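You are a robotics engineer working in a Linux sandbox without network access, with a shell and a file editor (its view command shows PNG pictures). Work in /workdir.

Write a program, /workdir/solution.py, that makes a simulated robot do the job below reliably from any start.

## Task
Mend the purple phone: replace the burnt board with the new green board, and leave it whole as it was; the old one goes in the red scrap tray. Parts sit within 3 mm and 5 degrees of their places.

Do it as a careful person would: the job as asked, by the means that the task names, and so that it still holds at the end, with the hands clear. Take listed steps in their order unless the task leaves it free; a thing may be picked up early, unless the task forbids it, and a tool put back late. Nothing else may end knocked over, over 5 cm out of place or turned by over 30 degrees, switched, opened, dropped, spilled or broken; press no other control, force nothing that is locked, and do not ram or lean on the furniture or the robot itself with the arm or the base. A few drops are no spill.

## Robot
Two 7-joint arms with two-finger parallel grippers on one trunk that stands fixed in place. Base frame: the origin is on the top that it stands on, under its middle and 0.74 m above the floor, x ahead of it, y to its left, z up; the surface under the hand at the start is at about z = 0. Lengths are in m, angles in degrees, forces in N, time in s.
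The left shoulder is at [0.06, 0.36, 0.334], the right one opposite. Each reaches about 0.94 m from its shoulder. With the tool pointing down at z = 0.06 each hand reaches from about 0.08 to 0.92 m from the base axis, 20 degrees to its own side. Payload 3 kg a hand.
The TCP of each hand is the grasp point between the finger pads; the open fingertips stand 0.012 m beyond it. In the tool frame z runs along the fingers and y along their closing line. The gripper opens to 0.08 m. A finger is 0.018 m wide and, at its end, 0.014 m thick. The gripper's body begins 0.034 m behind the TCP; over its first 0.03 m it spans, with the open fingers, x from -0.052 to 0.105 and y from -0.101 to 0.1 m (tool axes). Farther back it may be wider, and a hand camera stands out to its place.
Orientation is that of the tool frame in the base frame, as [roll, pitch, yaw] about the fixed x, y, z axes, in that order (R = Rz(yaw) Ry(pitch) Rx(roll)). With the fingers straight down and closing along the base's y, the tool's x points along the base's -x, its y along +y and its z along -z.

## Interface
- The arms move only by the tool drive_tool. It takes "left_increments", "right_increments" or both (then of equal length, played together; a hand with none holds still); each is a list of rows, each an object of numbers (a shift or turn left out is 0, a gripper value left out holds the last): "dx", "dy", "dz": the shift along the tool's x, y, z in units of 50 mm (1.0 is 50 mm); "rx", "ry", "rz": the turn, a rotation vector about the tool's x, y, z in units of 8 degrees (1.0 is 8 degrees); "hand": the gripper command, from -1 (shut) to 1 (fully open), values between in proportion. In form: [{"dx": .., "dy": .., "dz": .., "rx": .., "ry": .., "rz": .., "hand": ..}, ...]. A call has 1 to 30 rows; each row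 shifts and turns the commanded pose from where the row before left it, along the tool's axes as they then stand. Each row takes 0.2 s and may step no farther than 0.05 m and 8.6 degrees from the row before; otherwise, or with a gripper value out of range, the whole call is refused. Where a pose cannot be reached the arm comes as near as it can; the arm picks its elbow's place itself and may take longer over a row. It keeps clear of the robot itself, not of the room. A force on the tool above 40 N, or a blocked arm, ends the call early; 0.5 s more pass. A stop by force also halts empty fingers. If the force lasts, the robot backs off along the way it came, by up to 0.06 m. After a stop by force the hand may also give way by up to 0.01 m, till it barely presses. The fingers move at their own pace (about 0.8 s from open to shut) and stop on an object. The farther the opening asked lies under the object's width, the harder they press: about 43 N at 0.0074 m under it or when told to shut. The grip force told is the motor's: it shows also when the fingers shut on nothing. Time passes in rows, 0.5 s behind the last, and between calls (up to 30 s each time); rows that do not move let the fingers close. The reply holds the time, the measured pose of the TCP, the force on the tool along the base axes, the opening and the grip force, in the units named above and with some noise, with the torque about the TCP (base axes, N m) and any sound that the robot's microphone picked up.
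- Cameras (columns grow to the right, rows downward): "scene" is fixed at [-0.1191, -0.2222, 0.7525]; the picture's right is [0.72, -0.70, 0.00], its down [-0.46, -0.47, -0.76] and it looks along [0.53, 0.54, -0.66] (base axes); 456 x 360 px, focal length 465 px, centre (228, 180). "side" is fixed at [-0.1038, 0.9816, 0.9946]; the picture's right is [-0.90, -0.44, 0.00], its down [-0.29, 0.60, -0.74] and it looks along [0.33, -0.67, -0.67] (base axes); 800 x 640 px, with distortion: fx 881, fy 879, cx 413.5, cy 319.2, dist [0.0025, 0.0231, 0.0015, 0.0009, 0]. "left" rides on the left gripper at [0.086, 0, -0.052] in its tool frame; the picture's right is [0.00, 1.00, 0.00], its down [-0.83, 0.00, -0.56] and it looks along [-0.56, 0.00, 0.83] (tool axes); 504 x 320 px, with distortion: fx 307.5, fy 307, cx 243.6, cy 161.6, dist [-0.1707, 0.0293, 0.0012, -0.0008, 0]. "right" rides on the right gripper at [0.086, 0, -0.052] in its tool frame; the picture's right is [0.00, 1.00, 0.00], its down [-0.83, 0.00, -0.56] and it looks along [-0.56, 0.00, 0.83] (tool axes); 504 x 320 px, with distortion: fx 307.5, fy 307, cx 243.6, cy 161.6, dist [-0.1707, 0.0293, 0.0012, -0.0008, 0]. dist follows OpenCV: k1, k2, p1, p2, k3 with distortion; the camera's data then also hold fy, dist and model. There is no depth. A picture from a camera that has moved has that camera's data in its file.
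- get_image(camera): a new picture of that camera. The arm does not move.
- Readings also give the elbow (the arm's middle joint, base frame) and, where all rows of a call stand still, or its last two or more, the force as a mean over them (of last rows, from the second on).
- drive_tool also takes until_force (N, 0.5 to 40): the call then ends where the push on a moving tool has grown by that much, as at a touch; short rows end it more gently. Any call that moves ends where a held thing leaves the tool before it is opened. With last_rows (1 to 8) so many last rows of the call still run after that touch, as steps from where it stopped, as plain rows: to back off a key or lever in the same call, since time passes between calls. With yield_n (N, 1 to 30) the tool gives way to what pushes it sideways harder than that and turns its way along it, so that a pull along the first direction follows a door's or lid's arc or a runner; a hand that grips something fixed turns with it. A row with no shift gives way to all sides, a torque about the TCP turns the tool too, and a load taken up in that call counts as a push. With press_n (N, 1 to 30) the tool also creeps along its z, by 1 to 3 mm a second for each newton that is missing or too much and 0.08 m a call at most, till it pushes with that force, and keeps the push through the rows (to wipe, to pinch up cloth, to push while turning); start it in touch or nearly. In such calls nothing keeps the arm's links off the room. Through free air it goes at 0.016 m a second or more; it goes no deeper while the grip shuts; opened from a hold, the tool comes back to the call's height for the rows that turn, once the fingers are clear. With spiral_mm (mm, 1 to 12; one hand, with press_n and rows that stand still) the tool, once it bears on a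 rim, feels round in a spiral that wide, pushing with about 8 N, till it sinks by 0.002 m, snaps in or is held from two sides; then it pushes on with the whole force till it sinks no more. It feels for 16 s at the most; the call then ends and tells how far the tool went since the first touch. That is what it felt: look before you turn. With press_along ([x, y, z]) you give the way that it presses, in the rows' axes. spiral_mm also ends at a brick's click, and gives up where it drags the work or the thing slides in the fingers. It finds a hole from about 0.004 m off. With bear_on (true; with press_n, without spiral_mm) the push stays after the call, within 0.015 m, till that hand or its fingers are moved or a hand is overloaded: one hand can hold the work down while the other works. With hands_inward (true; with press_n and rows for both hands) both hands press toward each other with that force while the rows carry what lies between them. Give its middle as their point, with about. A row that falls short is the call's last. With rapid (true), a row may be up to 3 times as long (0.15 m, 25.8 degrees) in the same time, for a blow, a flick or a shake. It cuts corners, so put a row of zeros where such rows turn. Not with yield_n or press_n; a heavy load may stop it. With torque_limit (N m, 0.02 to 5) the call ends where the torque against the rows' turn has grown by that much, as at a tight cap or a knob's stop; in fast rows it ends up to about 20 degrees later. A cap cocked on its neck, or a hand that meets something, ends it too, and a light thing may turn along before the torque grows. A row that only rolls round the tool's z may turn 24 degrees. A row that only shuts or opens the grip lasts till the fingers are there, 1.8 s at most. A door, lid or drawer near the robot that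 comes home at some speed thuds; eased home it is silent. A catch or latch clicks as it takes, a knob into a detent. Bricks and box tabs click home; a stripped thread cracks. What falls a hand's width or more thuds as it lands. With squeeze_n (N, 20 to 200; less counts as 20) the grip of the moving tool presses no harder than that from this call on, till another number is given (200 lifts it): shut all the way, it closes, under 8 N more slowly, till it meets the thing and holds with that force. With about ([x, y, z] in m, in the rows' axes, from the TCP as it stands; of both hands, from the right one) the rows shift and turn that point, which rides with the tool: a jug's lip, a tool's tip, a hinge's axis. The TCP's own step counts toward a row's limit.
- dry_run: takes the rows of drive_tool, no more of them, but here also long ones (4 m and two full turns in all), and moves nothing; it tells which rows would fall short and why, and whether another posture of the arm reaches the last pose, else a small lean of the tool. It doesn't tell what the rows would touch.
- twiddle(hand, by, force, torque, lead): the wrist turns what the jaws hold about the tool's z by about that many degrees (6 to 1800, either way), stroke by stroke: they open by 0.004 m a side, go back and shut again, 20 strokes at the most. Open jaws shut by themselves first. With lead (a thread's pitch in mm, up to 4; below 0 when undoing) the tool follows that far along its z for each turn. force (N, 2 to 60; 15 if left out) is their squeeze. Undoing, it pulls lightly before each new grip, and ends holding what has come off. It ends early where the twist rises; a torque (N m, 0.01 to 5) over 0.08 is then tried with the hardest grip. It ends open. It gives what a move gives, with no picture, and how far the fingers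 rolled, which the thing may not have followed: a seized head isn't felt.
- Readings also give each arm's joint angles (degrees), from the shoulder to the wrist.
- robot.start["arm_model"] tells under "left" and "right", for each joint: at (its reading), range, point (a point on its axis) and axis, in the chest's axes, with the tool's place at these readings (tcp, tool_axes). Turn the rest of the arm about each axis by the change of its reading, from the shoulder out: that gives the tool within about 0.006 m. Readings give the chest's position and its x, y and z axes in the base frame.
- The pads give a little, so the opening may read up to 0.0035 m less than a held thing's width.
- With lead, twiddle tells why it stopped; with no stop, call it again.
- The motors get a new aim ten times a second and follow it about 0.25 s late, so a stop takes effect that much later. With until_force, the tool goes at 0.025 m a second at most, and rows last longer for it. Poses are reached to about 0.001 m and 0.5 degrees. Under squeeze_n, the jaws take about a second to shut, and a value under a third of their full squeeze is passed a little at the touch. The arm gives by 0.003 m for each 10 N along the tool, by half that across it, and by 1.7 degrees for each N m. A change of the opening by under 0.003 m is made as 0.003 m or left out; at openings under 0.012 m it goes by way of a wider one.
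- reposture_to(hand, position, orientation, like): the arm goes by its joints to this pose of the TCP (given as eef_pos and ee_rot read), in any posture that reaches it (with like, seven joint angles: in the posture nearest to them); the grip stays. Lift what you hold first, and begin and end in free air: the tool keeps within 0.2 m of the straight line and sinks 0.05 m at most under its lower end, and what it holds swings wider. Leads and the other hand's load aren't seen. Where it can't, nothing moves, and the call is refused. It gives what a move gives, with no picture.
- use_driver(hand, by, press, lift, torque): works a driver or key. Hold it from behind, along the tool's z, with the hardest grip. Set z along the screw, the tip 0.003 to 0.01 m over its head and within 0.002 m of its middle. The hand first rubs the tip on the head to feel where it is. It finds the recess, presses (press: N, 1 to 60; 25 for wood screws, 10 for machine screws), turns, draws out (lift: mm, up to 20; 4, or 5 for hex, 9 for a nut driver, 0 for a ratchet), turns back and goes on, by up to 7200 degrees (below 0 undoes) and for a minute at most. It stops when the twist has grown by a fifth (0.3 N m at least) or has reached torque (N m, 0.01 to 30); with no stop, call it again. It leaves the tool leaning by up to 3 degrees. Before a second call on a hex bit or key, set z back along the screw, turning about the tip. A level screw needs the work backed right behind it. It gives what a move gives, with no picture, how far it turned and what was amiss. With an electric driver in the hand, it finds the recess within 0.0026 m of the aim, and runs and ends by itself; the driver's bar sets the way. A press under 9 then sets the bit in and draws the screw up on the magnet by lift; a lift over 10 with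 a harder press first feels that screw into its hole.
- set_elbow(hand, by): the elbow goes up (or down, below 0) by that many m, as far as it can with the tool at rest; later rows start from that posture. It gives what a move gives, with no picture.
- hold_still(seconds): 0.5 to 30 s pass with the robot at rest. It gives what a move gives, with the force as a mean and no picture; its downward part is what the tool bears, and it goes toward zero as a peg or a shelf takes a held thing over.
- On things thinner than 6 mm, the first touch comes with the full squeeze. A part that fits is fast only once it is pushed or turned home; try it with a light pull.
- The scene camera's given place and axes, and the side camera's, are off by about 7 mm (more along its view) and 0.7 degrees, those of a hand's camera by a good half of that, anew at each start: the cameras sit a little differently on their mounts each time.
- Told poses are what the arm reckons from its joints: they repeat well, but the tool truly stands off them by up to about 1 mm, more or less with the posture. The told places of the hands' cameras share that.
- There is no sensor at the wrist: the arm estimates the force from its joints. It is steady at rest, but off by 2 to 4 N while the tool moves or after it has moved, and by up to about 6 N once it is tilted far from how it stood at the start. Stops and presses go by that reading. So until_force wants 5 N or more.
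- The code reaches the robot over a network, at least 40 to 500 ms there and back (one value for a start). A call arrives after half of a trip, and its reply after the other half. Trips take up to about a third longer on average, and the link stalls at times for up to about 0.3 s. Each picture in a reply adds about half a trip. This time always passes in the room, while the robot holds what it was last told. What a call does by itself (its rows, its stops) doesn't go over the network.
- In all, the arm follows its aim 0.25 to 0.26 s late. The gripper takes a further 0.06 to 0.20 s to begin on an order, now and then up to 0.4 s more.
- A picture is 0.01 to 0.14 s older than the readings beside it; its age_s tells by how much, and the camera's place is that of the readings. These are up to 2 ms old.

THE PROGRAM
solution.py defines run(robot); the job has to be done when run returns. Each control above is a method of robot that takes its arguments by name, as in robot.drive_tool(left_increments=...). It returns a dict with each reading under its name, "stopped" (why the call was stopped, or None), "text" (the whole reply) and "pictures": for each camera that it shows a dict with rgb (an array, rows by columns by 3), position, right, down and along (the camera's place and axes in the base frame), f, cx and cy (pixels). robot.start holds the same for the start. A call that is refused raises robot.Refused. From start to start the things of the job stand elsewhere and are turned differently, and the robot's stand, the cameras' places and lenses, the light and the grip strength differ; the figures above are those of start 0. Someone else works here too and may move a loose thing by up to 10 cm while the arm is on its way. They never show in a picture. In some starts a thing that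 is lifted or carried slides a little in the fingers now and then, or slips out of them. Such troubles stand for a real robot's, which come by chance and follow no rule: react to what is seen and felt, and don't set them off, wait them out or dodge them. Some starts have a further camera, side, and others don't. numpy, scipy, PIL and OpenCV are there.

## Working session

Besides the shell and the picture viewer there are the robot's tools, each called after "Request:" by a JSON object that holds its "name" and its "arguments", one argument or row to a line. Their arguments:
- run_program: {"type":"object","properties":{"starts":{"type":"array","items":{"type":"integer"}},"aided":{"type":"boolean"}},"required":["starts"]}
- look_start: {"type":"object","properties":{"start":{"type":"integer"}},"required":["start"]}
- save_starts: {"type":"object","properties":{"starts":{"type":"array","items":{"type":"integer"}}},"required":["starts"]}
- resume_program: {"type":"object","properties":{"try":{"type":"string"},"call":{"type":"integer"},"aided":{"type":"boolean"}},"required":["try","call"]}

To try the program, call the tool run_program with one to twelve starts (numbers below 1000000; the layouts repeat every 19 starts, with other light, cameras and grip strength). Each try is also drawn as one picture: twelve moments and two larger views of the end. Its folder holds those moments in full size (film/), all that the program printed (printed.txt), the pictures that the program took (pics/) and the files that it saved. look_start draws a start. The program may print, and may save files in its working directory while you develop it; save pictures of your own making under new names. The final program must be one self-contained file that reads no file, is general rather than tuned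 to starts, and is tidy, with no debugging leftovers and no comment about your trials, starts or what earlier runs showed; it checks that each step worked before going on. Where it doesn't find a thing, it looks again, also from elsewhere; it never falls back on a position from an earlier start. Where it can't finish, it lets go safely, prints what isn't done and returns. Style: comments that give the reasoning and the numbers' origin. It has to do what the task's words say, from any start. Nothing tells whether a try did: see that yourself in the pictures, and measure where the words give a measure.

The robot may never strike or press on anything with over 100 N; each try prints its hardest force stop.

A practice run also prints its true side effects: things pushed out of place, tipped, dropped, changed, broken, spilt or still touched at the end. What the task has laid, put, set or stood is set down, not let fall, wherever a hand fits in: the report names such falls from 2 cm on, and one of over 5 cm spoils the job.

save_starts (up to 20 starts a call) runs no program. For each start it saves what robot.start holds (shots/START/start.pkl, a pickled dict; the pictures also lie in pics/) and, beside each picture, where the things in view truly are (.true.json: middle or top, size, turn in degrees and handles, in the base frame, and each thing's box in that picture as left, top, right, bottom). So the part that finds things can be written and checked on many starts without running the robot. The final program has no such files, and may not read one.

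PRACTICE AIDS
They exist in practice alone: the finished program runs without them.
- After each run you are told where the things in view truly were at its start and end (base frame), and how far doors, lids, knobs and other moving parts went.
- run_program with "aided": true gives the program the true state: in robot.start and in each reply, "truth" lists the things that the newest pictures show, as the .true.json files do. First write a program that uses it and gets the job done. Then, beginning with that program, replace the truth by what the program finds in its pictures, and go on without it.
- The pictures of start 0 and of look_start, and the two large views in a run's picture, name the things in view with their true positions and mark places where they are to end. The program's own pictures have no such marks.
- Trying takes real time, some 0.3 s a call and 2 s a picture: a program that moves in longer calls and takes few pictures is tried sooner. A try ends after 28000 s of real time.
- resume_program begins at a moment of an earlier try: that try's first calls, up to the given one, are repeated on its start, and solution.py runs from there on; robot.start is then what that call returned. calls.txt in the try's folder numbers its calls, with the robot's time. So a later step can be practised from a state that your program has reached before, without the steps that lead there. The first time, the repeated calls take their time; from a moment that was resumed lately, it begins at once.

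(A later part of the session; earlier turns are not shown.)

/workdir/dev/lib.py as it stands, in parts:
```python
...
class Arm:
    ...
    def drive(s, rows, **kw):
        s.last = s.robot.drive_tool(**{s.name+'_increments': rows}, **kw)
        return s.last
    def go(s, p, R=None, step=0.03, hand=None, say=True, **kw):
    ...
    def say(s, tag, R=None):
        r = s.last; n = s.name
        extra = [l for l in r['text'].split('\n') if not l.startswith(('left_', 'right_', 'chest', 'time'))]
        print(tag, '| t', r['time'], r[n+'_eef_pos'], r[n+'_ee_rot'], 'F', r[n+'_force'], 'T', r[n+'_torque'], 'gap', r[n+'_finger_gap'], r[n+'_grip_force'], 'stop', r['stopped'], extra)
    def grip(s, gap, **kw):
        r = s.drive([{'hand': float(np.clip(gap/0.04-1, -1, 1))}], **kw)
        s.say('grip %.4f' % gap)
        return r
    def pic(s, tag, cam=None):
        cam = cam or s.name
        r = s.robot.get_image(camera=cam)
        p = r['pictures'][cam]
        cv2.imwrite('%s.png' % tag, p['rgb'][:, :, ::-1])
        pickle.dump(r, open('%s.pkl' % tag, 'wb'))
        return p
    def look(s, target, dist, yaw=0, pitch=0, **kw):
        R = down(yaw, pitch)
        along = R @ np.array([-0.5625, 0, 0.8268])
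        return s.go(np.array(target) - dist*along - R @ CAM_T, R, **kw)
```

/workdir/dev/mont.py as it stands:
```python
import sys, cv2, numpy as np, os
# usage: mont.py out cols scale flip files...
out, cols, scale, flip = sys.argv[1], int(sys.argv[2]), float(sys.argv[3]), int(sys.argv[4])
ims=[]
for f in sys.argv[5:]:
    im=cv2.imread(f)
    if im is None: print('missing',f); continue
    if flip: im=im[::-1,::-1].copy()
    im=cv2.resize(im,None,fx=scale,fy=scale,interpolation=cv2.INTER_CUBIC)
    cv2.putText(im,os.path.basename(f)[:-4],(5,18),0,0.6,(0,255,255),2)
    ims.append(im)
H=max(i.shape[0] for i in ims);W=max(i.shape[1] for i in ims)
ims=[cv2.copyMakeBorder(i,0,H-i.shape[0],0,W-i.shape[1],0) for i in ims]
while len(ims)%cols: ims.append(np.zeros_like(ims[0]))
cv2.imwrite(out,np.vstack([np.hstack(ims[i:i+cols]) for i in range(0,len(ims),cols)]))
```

View /workdir/tmp/a.png

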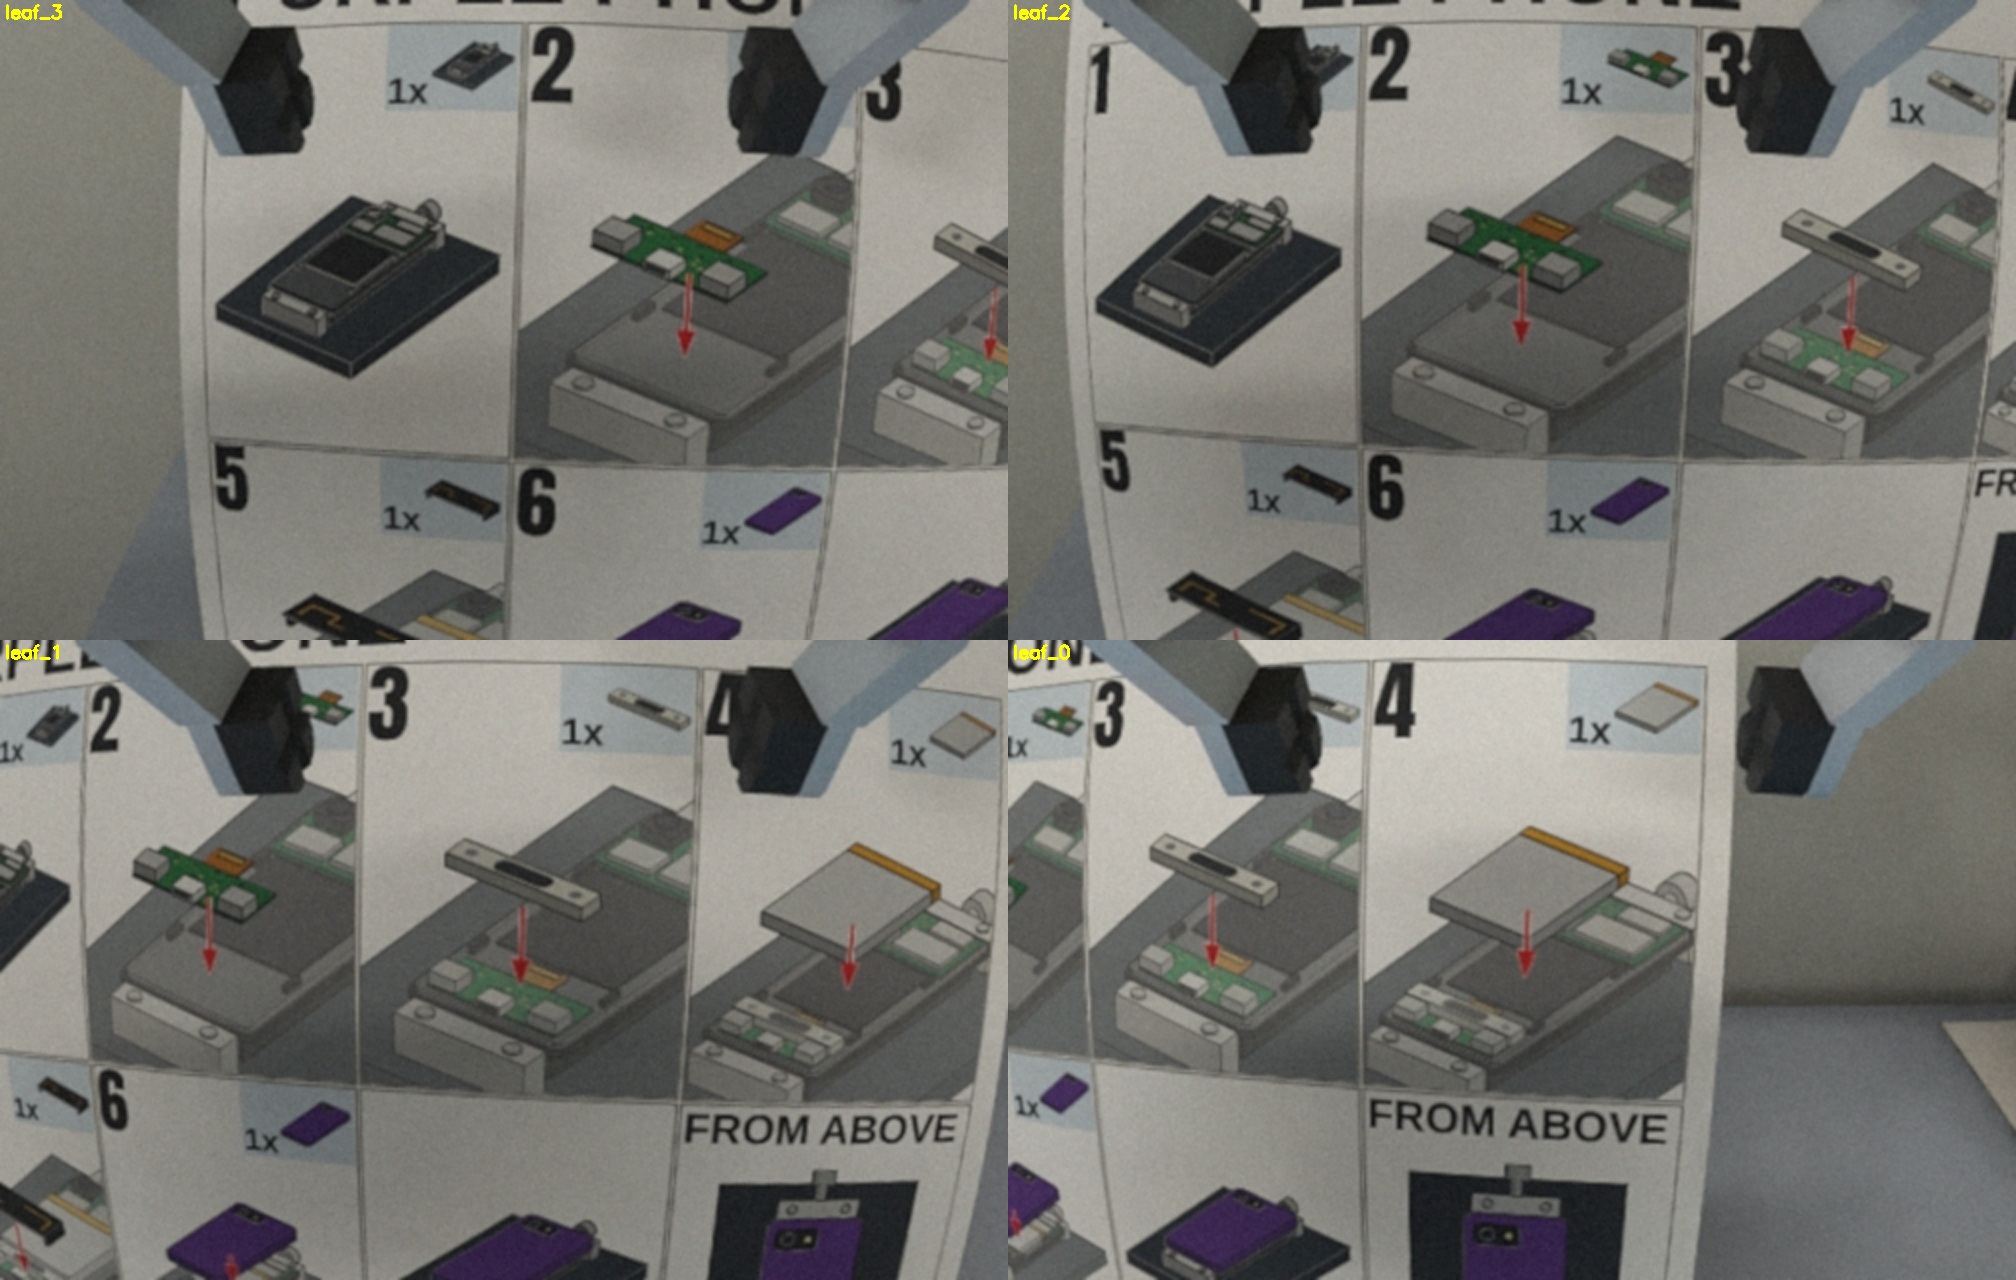

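View /workdir/tmp/b.png

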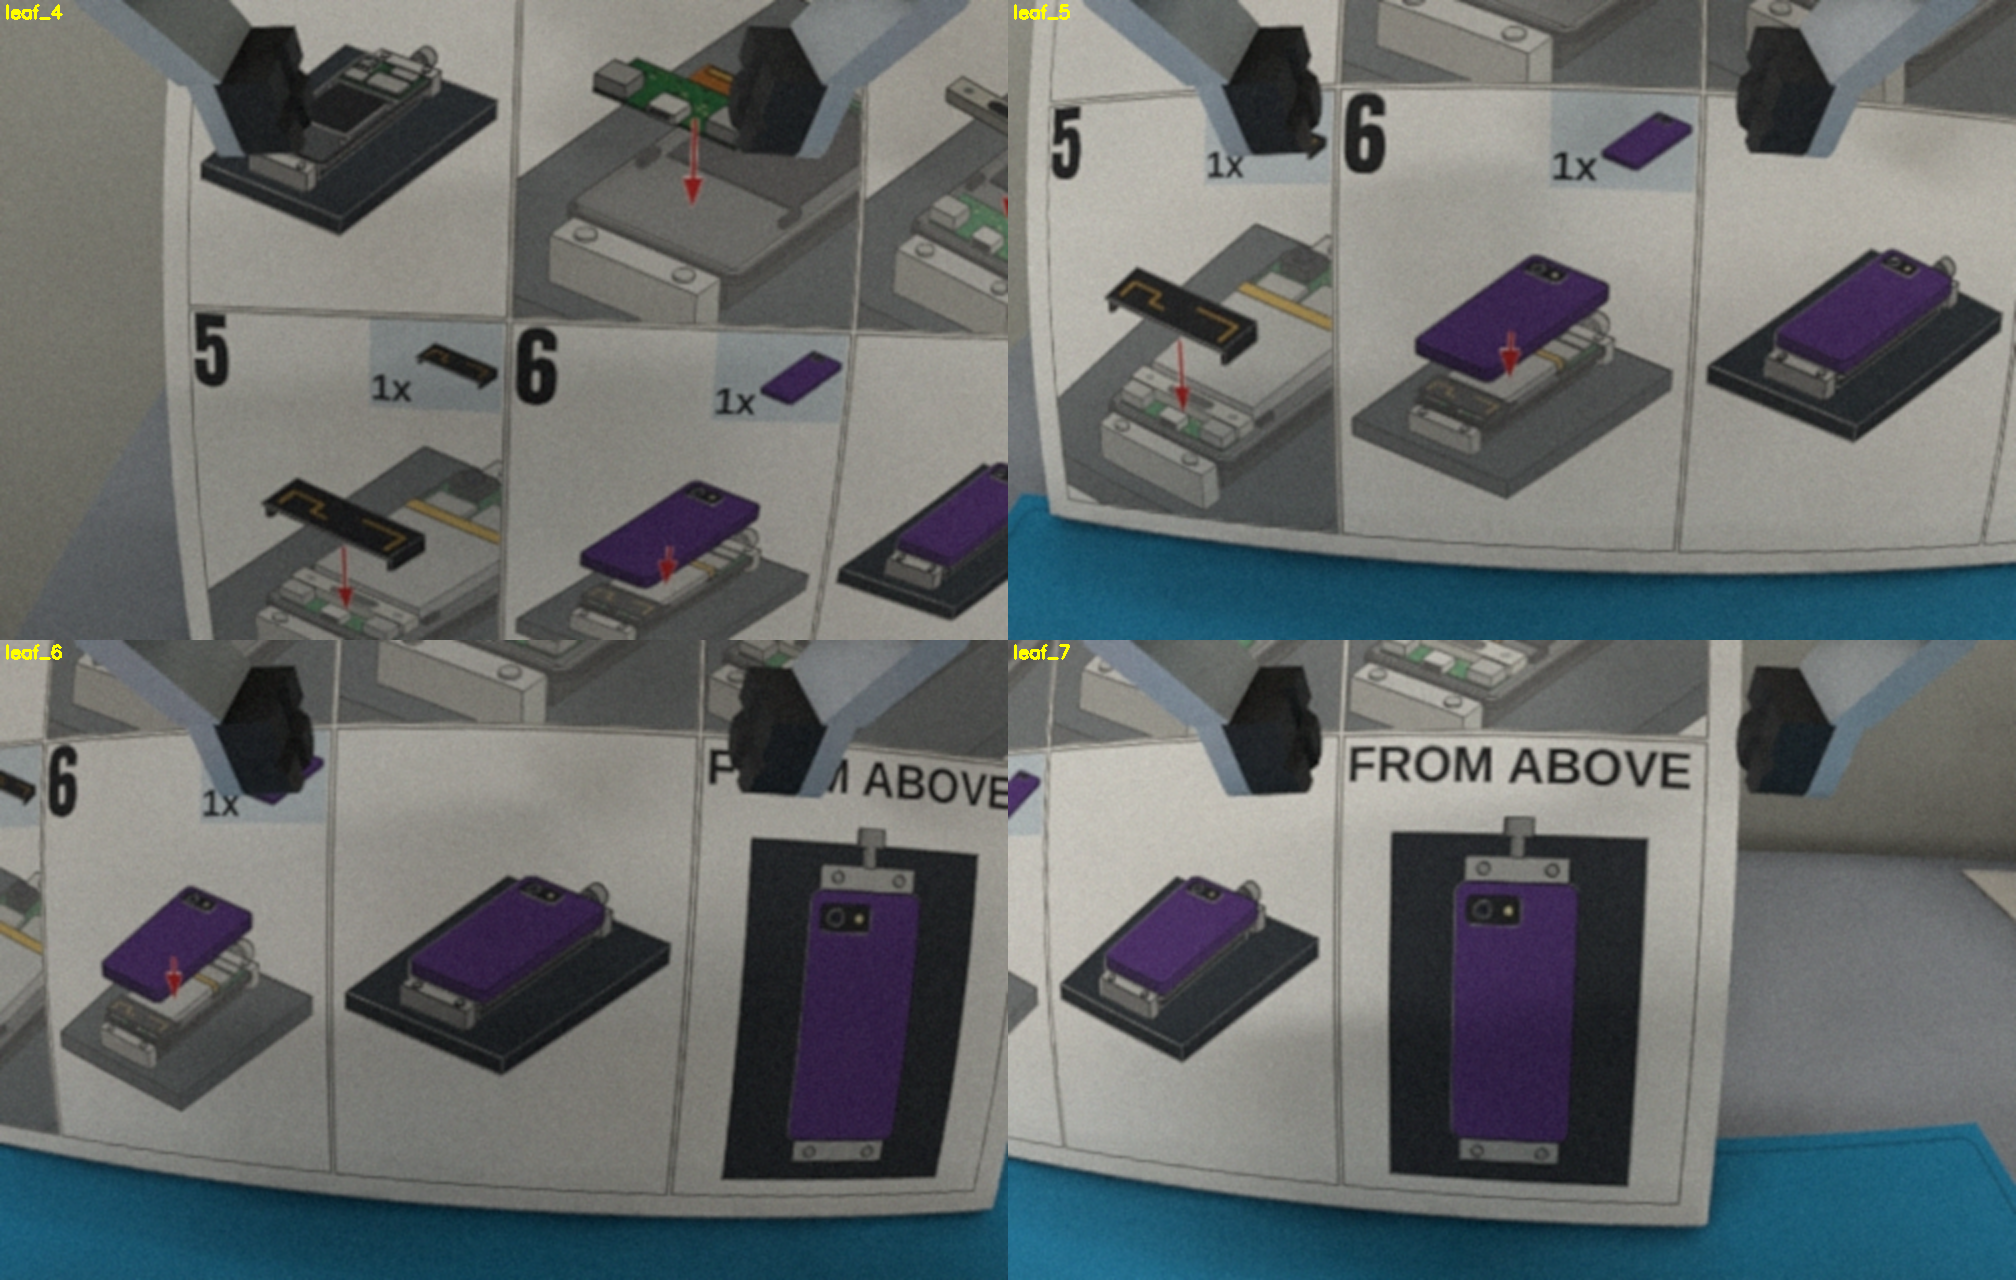

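View /workdir/tmp/c.png

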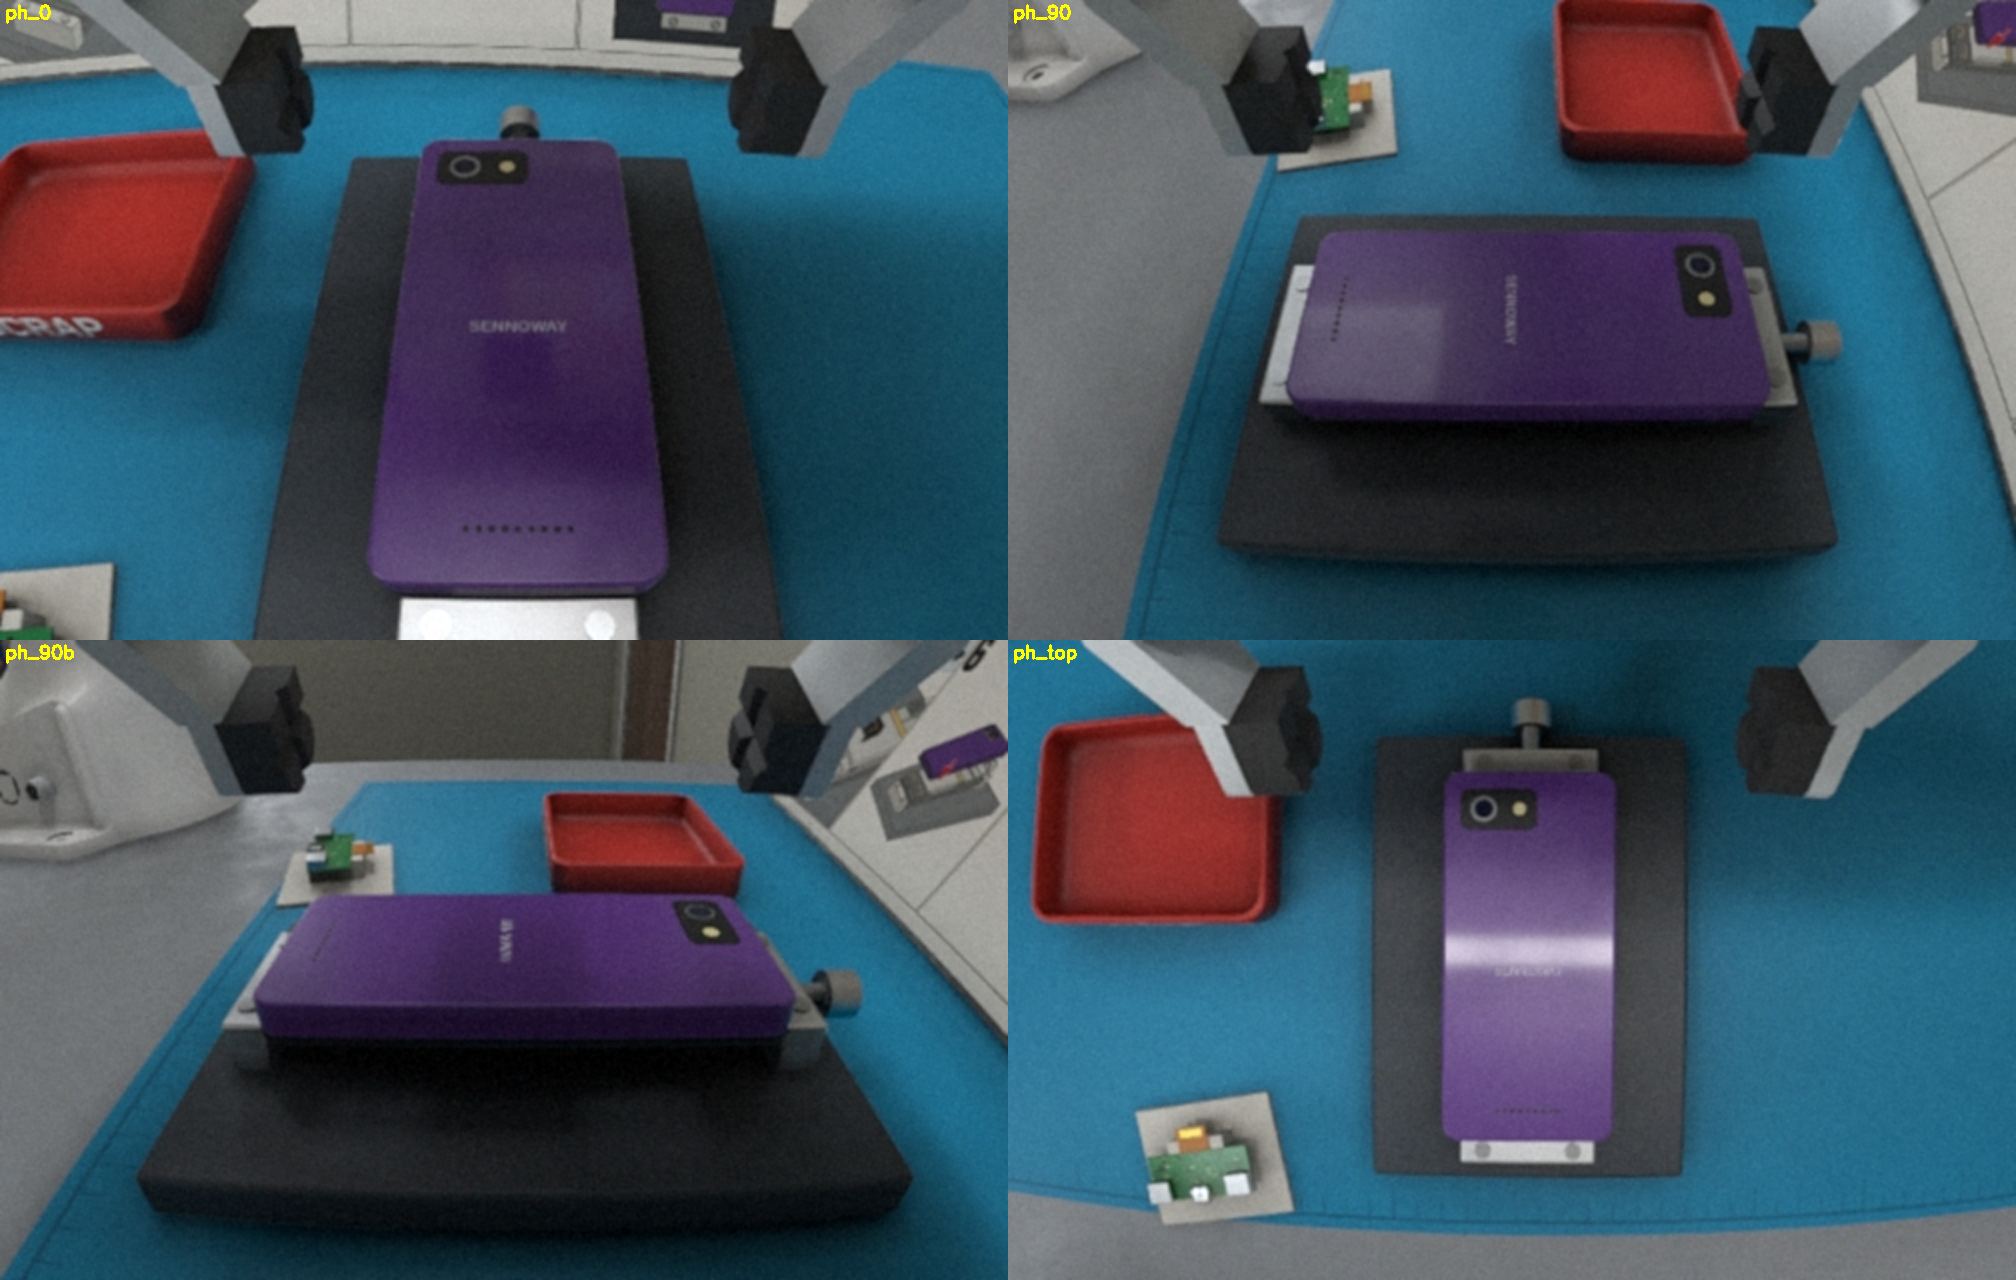

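View /workdir/tmp/d.png

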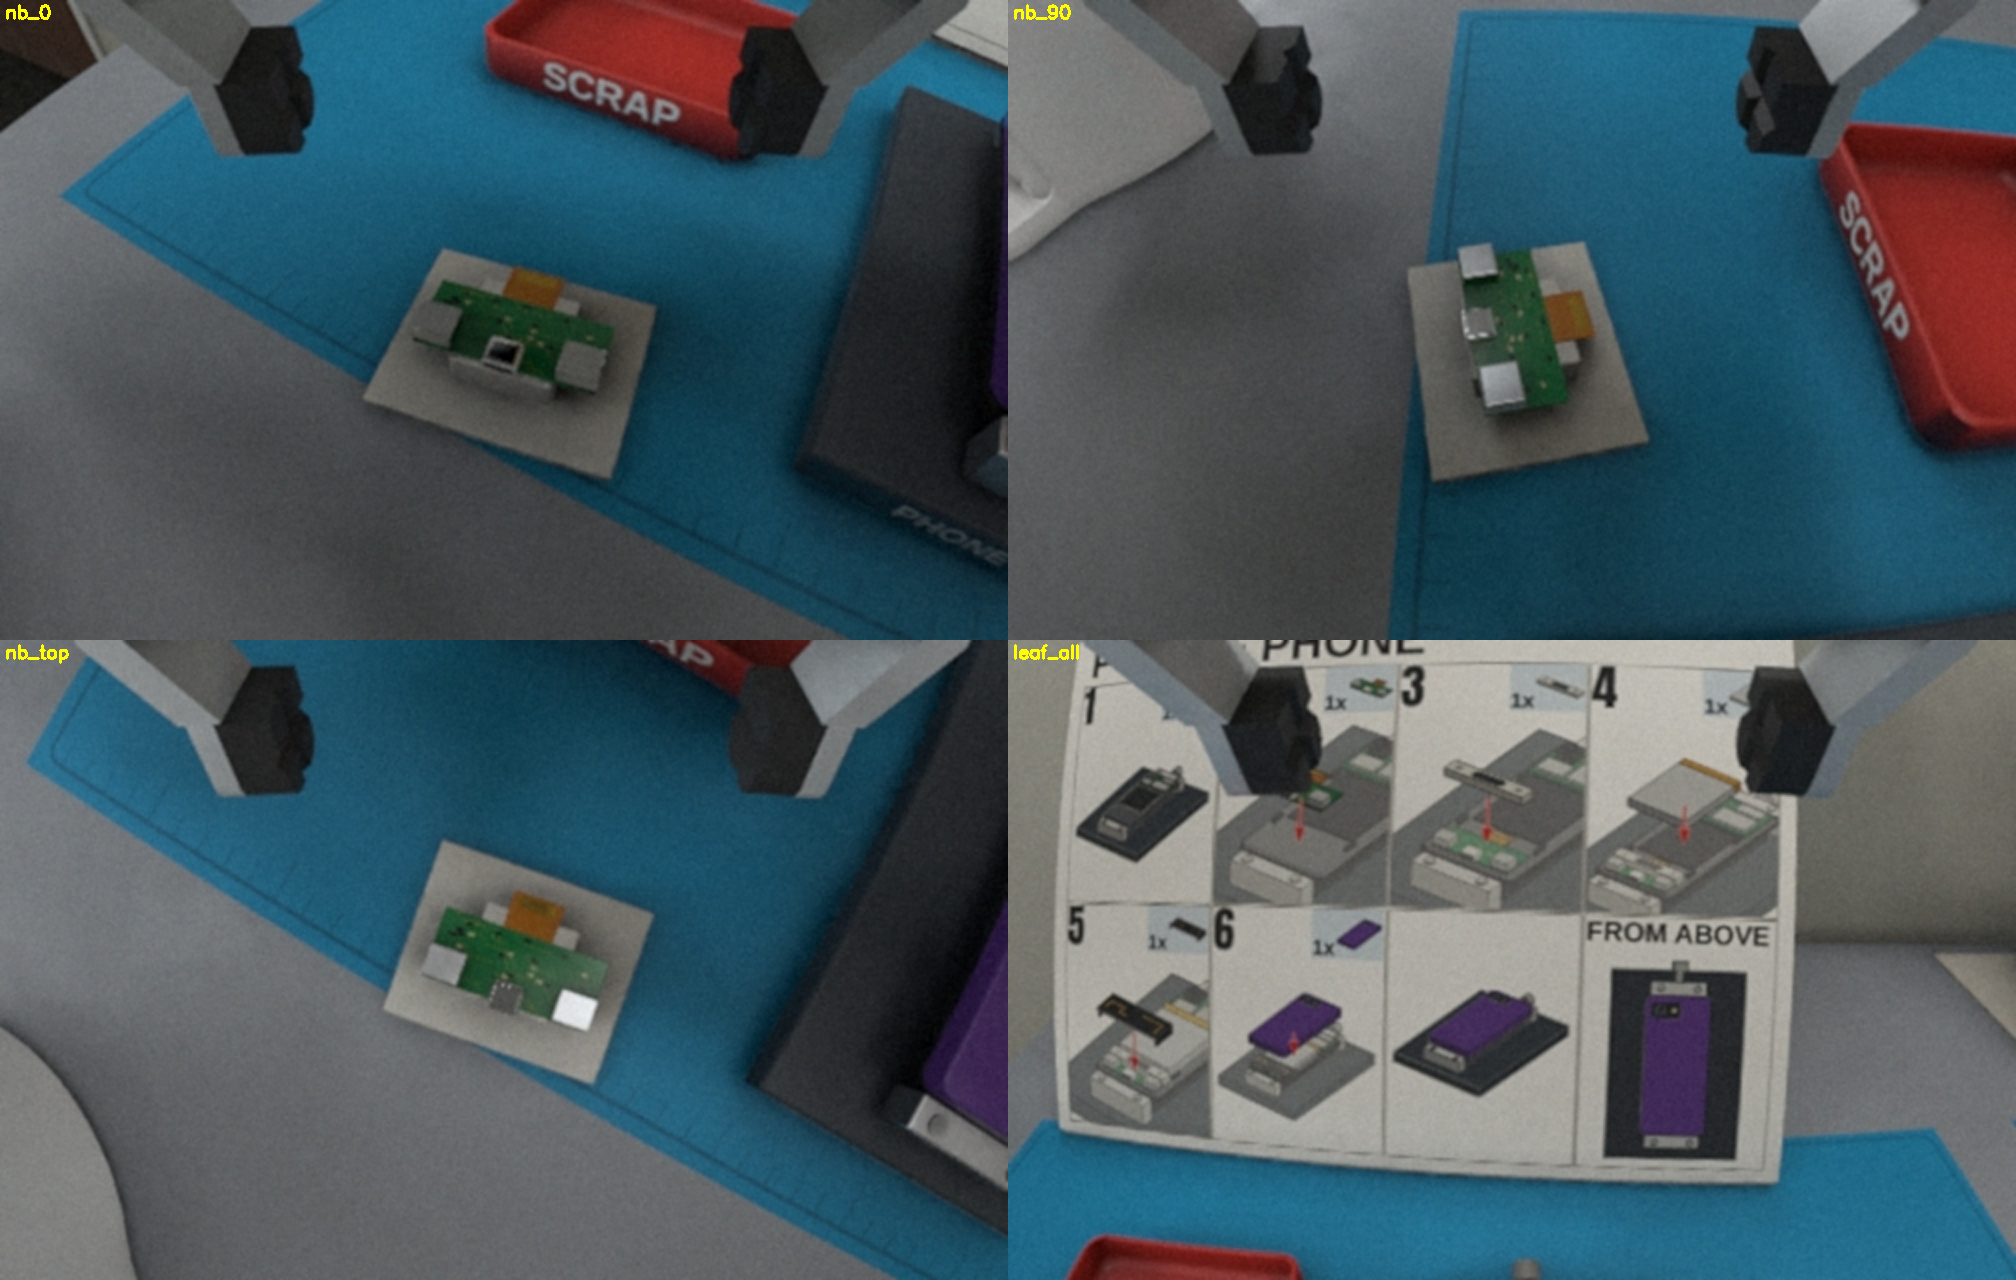

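```bash
cd /workdir; cat > dev/e2.py <<'EOF'
def truth(r, only=None):
    for t in r.get('truth', []):
        if t['name'] in ('leaflet', 'scrap'): continue
        print('    T', {k: v for k, v in t.items() if k != 'box'})
def run(robot):
    A = Arm(robot, 'right')
    A.go([0.325, 0.1, 0.33])
    A.go([0.325, -0.05, 0.04], hand=0.4)
    r = A.go([0.325, -0.05, 0.0], until_force=6, step=0.002)
    for i in range(3):
        A.drive([{}]*3); A.say('still')
    A.go([0.325, -0.05, 0.09], hand=1)
    A.go([0.325, 0.1, 0.09])
    A.go([0.325, 0.1, 0.043])
    A.drive([{}]*3); A.say('still')
    A.pic('c0')
    A.grip(0.04, squeeze_n=30)
    A.pic('c1')
    for i in range(8):
        A.drive([{'dz': -0.002/0.05}, {}, {}]); A.say('lift')
    A.go([0.325, 0.1, 0.09])
    A.pic('c2'); truth(A.last)
    A.go([0.325, -0.05, 0.09])
    A.go([0.325, -0.05, 0.025])
    A.go([0.325, -0.05, 0.005], until_force=6, step=0.002)
    A.grip(0.08)
    A.go([0.325, -0.05, 0.1])
    A.look([0.31, 0.1, 0.035], 0.16, 0, 34); A.pic('ph_top')
    truth(pickle.load(open('ph_top.pkl','rb')))
    A.look([0.29, 0.1, 0.035], 0.11, 0, 0); A.pic('ph_0')
    A.look([0.29, 0.1, 0.035], 0.11, 90, 0); A.pic('ph_90')
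    A.look([0.29, 0.1, 0.035], 0.13, 90, -25); A.pic('ph_90b')
EOF
cat dev/lib.py dev/e2.py > solution.py
```

```text
(no output)
```

Request:
{"name": "run_program", "arguments": {
  "starts": [0],
  "aided": true
}}

```text
start 0: the program ran to its end; ended at 56 s after 36 calls; force stops 0; side effects: none; picture: runs/003_start0/film.png
truly, at the start (base frame, m): new green board middle [0.239, 0.234, 0.016], turned -79.0 degrees; purple back cover middle [0.325, 0.1, 0.035], turned -90.0 degrees; scrap top [0.38, 0.255, 0.004], turned -90.0 degrees; leaflet middle [0.582, 0.171, 0.133], turned -93.0 degrees; red scrap tray middle [0.38, 0.255, 0.01], turned -90.0 degrees; clamped phone middle [0.329, 0.1, 0.019], turned -90.0 degrees; port board rest middle [0.237, 0.234, 0.007], turned -79.0 degrees
truly, at the end (base frame, m): new green board middle [0.239, 0.234, 0.016], turned -79.0 degrees; silver battery pack middle [0.319, 0.098, 0.035], turned -90.0 degrees; black aerial cover middle [0.276, 0.098, 0.035], turned -91.0 degrees; purple back cover middle [0.324, -0.05, 0.005], turned -90.0 degrees; scrap top [0.38, 0.255, 0.004], turned -90.0 degrees; clamped phone middle [0.328, 0.098, 0.019], turned -90.0 degrees; port board rest middle [0.237, 0.234, 0.007], turned -79.0 degrees; red scrap tray middle [0.38, 0.255, 0.01], turned -90.0 degrees; leaflet middle [0.582, 0.171, 0.133], turned -93.0 degrees; green battery cell middle [0.286, -0.305, 0.013], turned -90.0 degrees; green battery cell middle [0.324, -0.305, 0.013], turned -90.0 degrees; green battery cell middle [0.248, -0.305, 0.013], turned -90.0 degrees; white cell rest middle [0.305, -0.305, 0.003], turned -90.0 degrees; green battery cell middle [0.362, -0.305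, 0.013], turned -90.0 degrees
z of: [90.0, -290.0]"]
    T {'name': 'new green board', 'centre': [0.239, 0.234, 0.016], 'size': [0.046, 0.032, 0.006], 'yaw': -79.0, 'tilt': 0, 'foot_top_z': [0.013, 0.019]}
    T {'name': 'silver battery pack', 'centre': [0.319, 0.098, 0.035], 'size': [0.044, 0.061, 0.006], 'yaw': -90.0, 'tilt': 0, 'foot_top_z': [0.032, 0.038]}
    T {'name': 'black aerial cover', 'centre': [0.276, 0.098, 0.035], 'size': [0.053, 0.022, 0.007], 'yaw': -91.0, 'tilt': 0, 'foot_top_z': [0.031, 0.038]}
    T {'name': 'purple back cover', 'centre': [0.324, -0.05, 0.005], 'size': [0.058, 0.126, 0.01], 'yaw': -90.0, 'tilt': 0, 'foot_top_z': [0.0, 0.01]}
    T {'name': 'clamped phone', 'centre': [0.328, 0.098, 0.019], 'size': [0.12, 0.178, 0.038], 'yaw': -90.0, 'tilt': 0, 'foot_top_z': [0.0, 0.038]}
    T {'name': 'red scrap tray', 'centre': [0.38, 0.255, 0.01], 'size': [0.11, 0.085, 0.02], 'yaw': -90.0, 'tilt': 0, 'foot_top_z': [0.0, 0.02]}
    T {'name': 'port board rest', 'centre': [0.237, 0.234, 0.007], 'size': [0.064, 0.052, 0.013], 'yaw': -79.0, 'tilt': 0, 'foot_top_z': [0.0, 0.013]}
    T {'name': 'green battery cell', 'centre': [0.362, -0.305, 0.013], 'size': [0.064, 0.018, 0.018], 'yaw': -90.0, 'tilt': 0, 'foot_top_z': [0.004, 0.022]}
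    T {'name': 'green battery cell', 'centre': [0.324, -0.305, 0.013], 'size': [0.064, 0.018, 0.018], 'yaw': -90.0, 'tilt': 0, 'foot_top_z': [0.004, 0.022]}
    T {'name': 'green battery cell', 'centre': [0.286, -0.305, 0.013], 'size': [0.064, 0.018, 0.018], 'yaw': -90.0, 'tilt': 0, 'foot_top_z': [0.004, 0.022]}
    T {'name': 'white cell rest', 'centre': [0.305, -0.305, 0.003], 'size': [0.06, 0.15, 0.006], 'yaw': -90.0, 'tilt': 0, 'foot_top_z': [0.0, 0.006]}
    T {'name': 'green battery cell', 'centre': [0.248, -0.305, 0.013], 'size': [0.064, 0.018, 0.018], 'yaw': -90.0, 'tilt': 0, 'foot_top_z': [0.004, 0.022]}
go [0.3141 0.1    0.0739] | t 49.9 [0.3143, 0.1004, 0.0736] [179.9, 0.3, 179.8] F [0.3, -0.2, 1.0] T [0.07, 0.1, 0.0] gap 0.08 0.2 stop None ["right joints allow a turn about the tool's z of: [100.0, -310.0]"]
go [0.29   0.1241 0.0739] | t 53.8 [0.2894, 0.1241, 0.0732] [180.0, 0.0, -89.9] F [1.6, -1.3, 0.0] T [0.22, 0.13, 0.08] gap 0.08 0.0 stop None ["right joints allow a turn about the tool's z of: [180.0, -220.0]"]
go [0.29   0.0882 0.0907] | t 55.8 [0.2904, 0.0879, 0.0909] [-180.0, 24.9, -90.0] F [0.6, 1.2, -0.8] T [-0.09, 0.13, -0.02] gap 0.08 0.0 stop None ["right joints allow a turn about the tool's z of: [220.0, -240.0]"]
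```

```bash
cd /workdir; d=runs/003_start0; grep -v "^    T" $d/printed.txt | sed 's/"right joints allow.*//' ; python3 dev/mont.py tmp/c.png 2 2 1 $d/ph_*.png; python3 dev/mont.py tmp/d.png 2 2 1 $d/c?.png
```

```text
go [0.325 0.1   0.33 ] | t 2.5 [0.3241, 0.1005, 0.3297] [179.9, 0.1, 179.9] F [1.7, 0.2, 0.1] T [0.15, 0.15, -0.02] gap 0.08 0.0 stop None [
go [ 0.325 -0.05   0.04 ] | t 5.6 [0.3256, -0.0502, 0.0401] [179.9, 0.0, 180.0] F [0.5, 0.3, -0.7] T [-0.11, 0.13, 0.12] gap 0.056 0.0 stop None [
go [ 0.325 -0.05   0.   ] | t 9.8 [0.3253, -0.0502, 0.0124] [180.0, 0.0, 180.0] F [0.7, 0.4, 1.3] T [-0.09, 0.12, 0.08] gap 0.056 0.0 stop stopped in row 17 (right hand): the force on the tool changed by as much as was asked; the commanded pose now lies on the row's line, as far along as the tool got [
still | t 11.2 [0.3253, -0.0501, 0.0124] [180.0, 0.0, 180.0] F [0.7, 0.5, 1.2] T [-0.09, 0.15, 0.05] gap 0.056 0.1 stop None [
still | t 12.8 [0.3253, -0.0501, 0.0124] [180.0, 0.0, 180.0] F [0.7, 0.5, 1.3] T [-0.08, 0.13, 0.07] gap 0.056 0.1 stop None [
still | t 14.2 [0.3254, -0.0501, 0.0124] [180.0, 0.0, 179.9] F [0.7, 0.5, 1.3] T [-0.08, 0.12, 0.08] gap 0.056 0.0 stop None [
go [ 0.325 -0.05   0.09 ] | t 15.6 [0.3253, -0.0511, 0.0903] [179.9, 0.1, 179.9] F [1.0, -0.2, -1.0] T [-0.02, 0.16, -0.15] gap 0.08 0.1 stop None [
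go [0.325 0.1   0.09 ] | t 17.6 [0.3246, 0.1009, 0.0898] [-179.9, 0.0, 179.9] F [1.2, -1.5, 0.1] T [0.2, 0.01, 0.01] gap 0.08 0.1 stop None [
go [0.325 0.1   0.043] | t 18.8 [0.3253, 0.0996, 0.0424] [180.0, 0.0, 179.9] F [0.5, -1.1, 1.5] T [0.13, 0.03, 0.06] gap 0.08 0.0 stop None [
still | t 20.2 [0.3252, 0.0995, 0.0428] [180.0, 0.0, 180.0] F [0.5, -1.1, 1.4] T [0.16, 0.02, 0.08] gap 0.08 0.2 stop None [
grip 0.0400 | t 23.1 [0.3253, 0.0995, 0.0427] [180.0, 0.0, 180.0] F [0.9, -0.9, 1.9] T [0.14, 0.12, 0.09] gap 0.0574 25.4 stop None [
lift | t 25.1 [0.3251, 0.0995, 0.043] [179.9, 0.0, 180.0] F [0.8, 0.5, -3.6] T [0.16, 0.11, 0.02] gap 0.0574 26.0 stop None [
lift | t 26.5 [0.3251, 0.0995, 0.043] [180.0, 0.0, 180.0] F [2.0, 2.3, -9.7] T [0.2, 0.08, 0.05] gap 0.0574 25.6 stop None [
lift | t 27.9 [0.3248, 0.0992, 0.0433] [180.0, 0.0, 180.0] F [2.2, 2.8, -14.0] T [0.09, 0.06, 0.02] gap 0.0574 25.2 stop None [
lift | t 29.3 [0.3257, 0.1001, 0.0515] [179.9, 0.1, 180.0] F [0.0, 0.2, -0.6] T [-0.05, -0.04, -0.11] gap 0.0574 25.5 stop None [
lift | t 30.7 [0.3257, 0.0998, 0.0529] [179.9, 0.0, 180.0] F [0.1, 0.2, -0.8] T [-0.07, -0.01, -0.12] gap 0.0574 25.1 stop None [
lift | t 32.2 [0.3256, 0.1, 0.0548] [179.9, 0.0, 180.0] F [0.4, 0.8, -1.0] T [-0.13, 0.02, -0.05] gap 0.0574 25.8 stop None [
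lift | t 33.6 [0.3257, 0.0999, 0.0569] [179.9, 0.0, 180.0] F [0.2, 0.4, -0.8] T [-0.07, 0.07, -0.1] gap 0.0574 25.6 stop None [
lift | t 35.1 [0.3255, 0.0997, 0.0587] [179.9, 0.0, 180.0] F [0.1, 0.2, -1.2] T [-0.03, 0.11, -0.16] gap 0.0574 25.6 stop None [
go [0.325 0.1   0.09 ] | t 36.3 [0.3242, 0.1001, 0.09] [180.0, 0.0, 179.9] F [0.0, 0.1, -1.8] T [-0.06, -0.01, -0.13] gap 0.0574 25.7 stop None [
go [ 0.325 -0.05   0.09 ] | t 38.8 [0.3256, -0.0497, 0.0903] [179.9, 0.0, 179.9] F [0.5, 0.8, 0.6] T [-0.15, 0.25, -0.04] gap 0.0574 26.2 stop None [
go [ 0.325 -0.05   0.025] | t 40.2 [0.3253, -0.0499, 0.0243] [179.9, 0.1, 180.0] F [-0.6, -0.1, 1.2] T [-0.04, -0.07, 0.1] gap 0.0574 25.8 stop None [
go [ 0.325 -0.05   0.005] | t 42.7 [0.3246, -0.0496, 0.0125] [180.0, 0.0, 179.9] F [-0.3, -1.2, 1.4] T [0.11, -0.05, 0.01] gap 0.0574 25.6 stop stopped in row 8 (right hand): the force on the tool changed by as much as was asked; the commanded pose now lies on the row's line, as far along as the tool got [
grip 0.0800 | t 43.9 [0.3247, -0.0496, 0.0125] [180.0, 0.0, 179.9] F [-0.3, -1.1, 1.3] T [0.07, 0.02, -0.02] gap 0.08 0.0 stop None [
go [ 0.325 -0.05   0.1  ] | t 45.4 [0.3252, -0.0506, 0.1005] [179.9, 0.1, 180.0] F [0.7, -0.1, -0.7] T [-0.03, 0.16, -0.15] gap 0.08 0.1 stop None [
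go [0.3516 0.1    0.1038] | t 47.4 [0.3518, 0.1002, 0.1038] [-179.8, -34.2, -180.0] F [1.3, -1.7, -0.9] T [0.17, 0.06, -0.19] gap 0.08 0.1 stop None [
go [0.3141 0.1    0.0739] | t 49.9 [0.3143, 0.1004, 0.0736] [179.9, 0.3, 179.8] F [0.3, -0.2, 1.0] T [0.07, 0.1, 0.0] gap 0.08 0.2 stop None [
go [0.29   0.1241 0.0739] | t 53.8 [0.2894, 0.1241, 0.0732] [180.0, 0.0, -89.9] F [1.6, -1.3, 0.0] T [0.22, 0.13, 0.08] gap 0.08 0.0 stop None [
go [0.29   0.0882 0.0907] | t 55.8 [0.2904, 0.0879, 0.0909] [-180.0, 24.9, -90.0] F [0.6, 1.2, -0.8] T [-0.09, 0.13, -0.02] gap 0.08 0.0 stop None [
```

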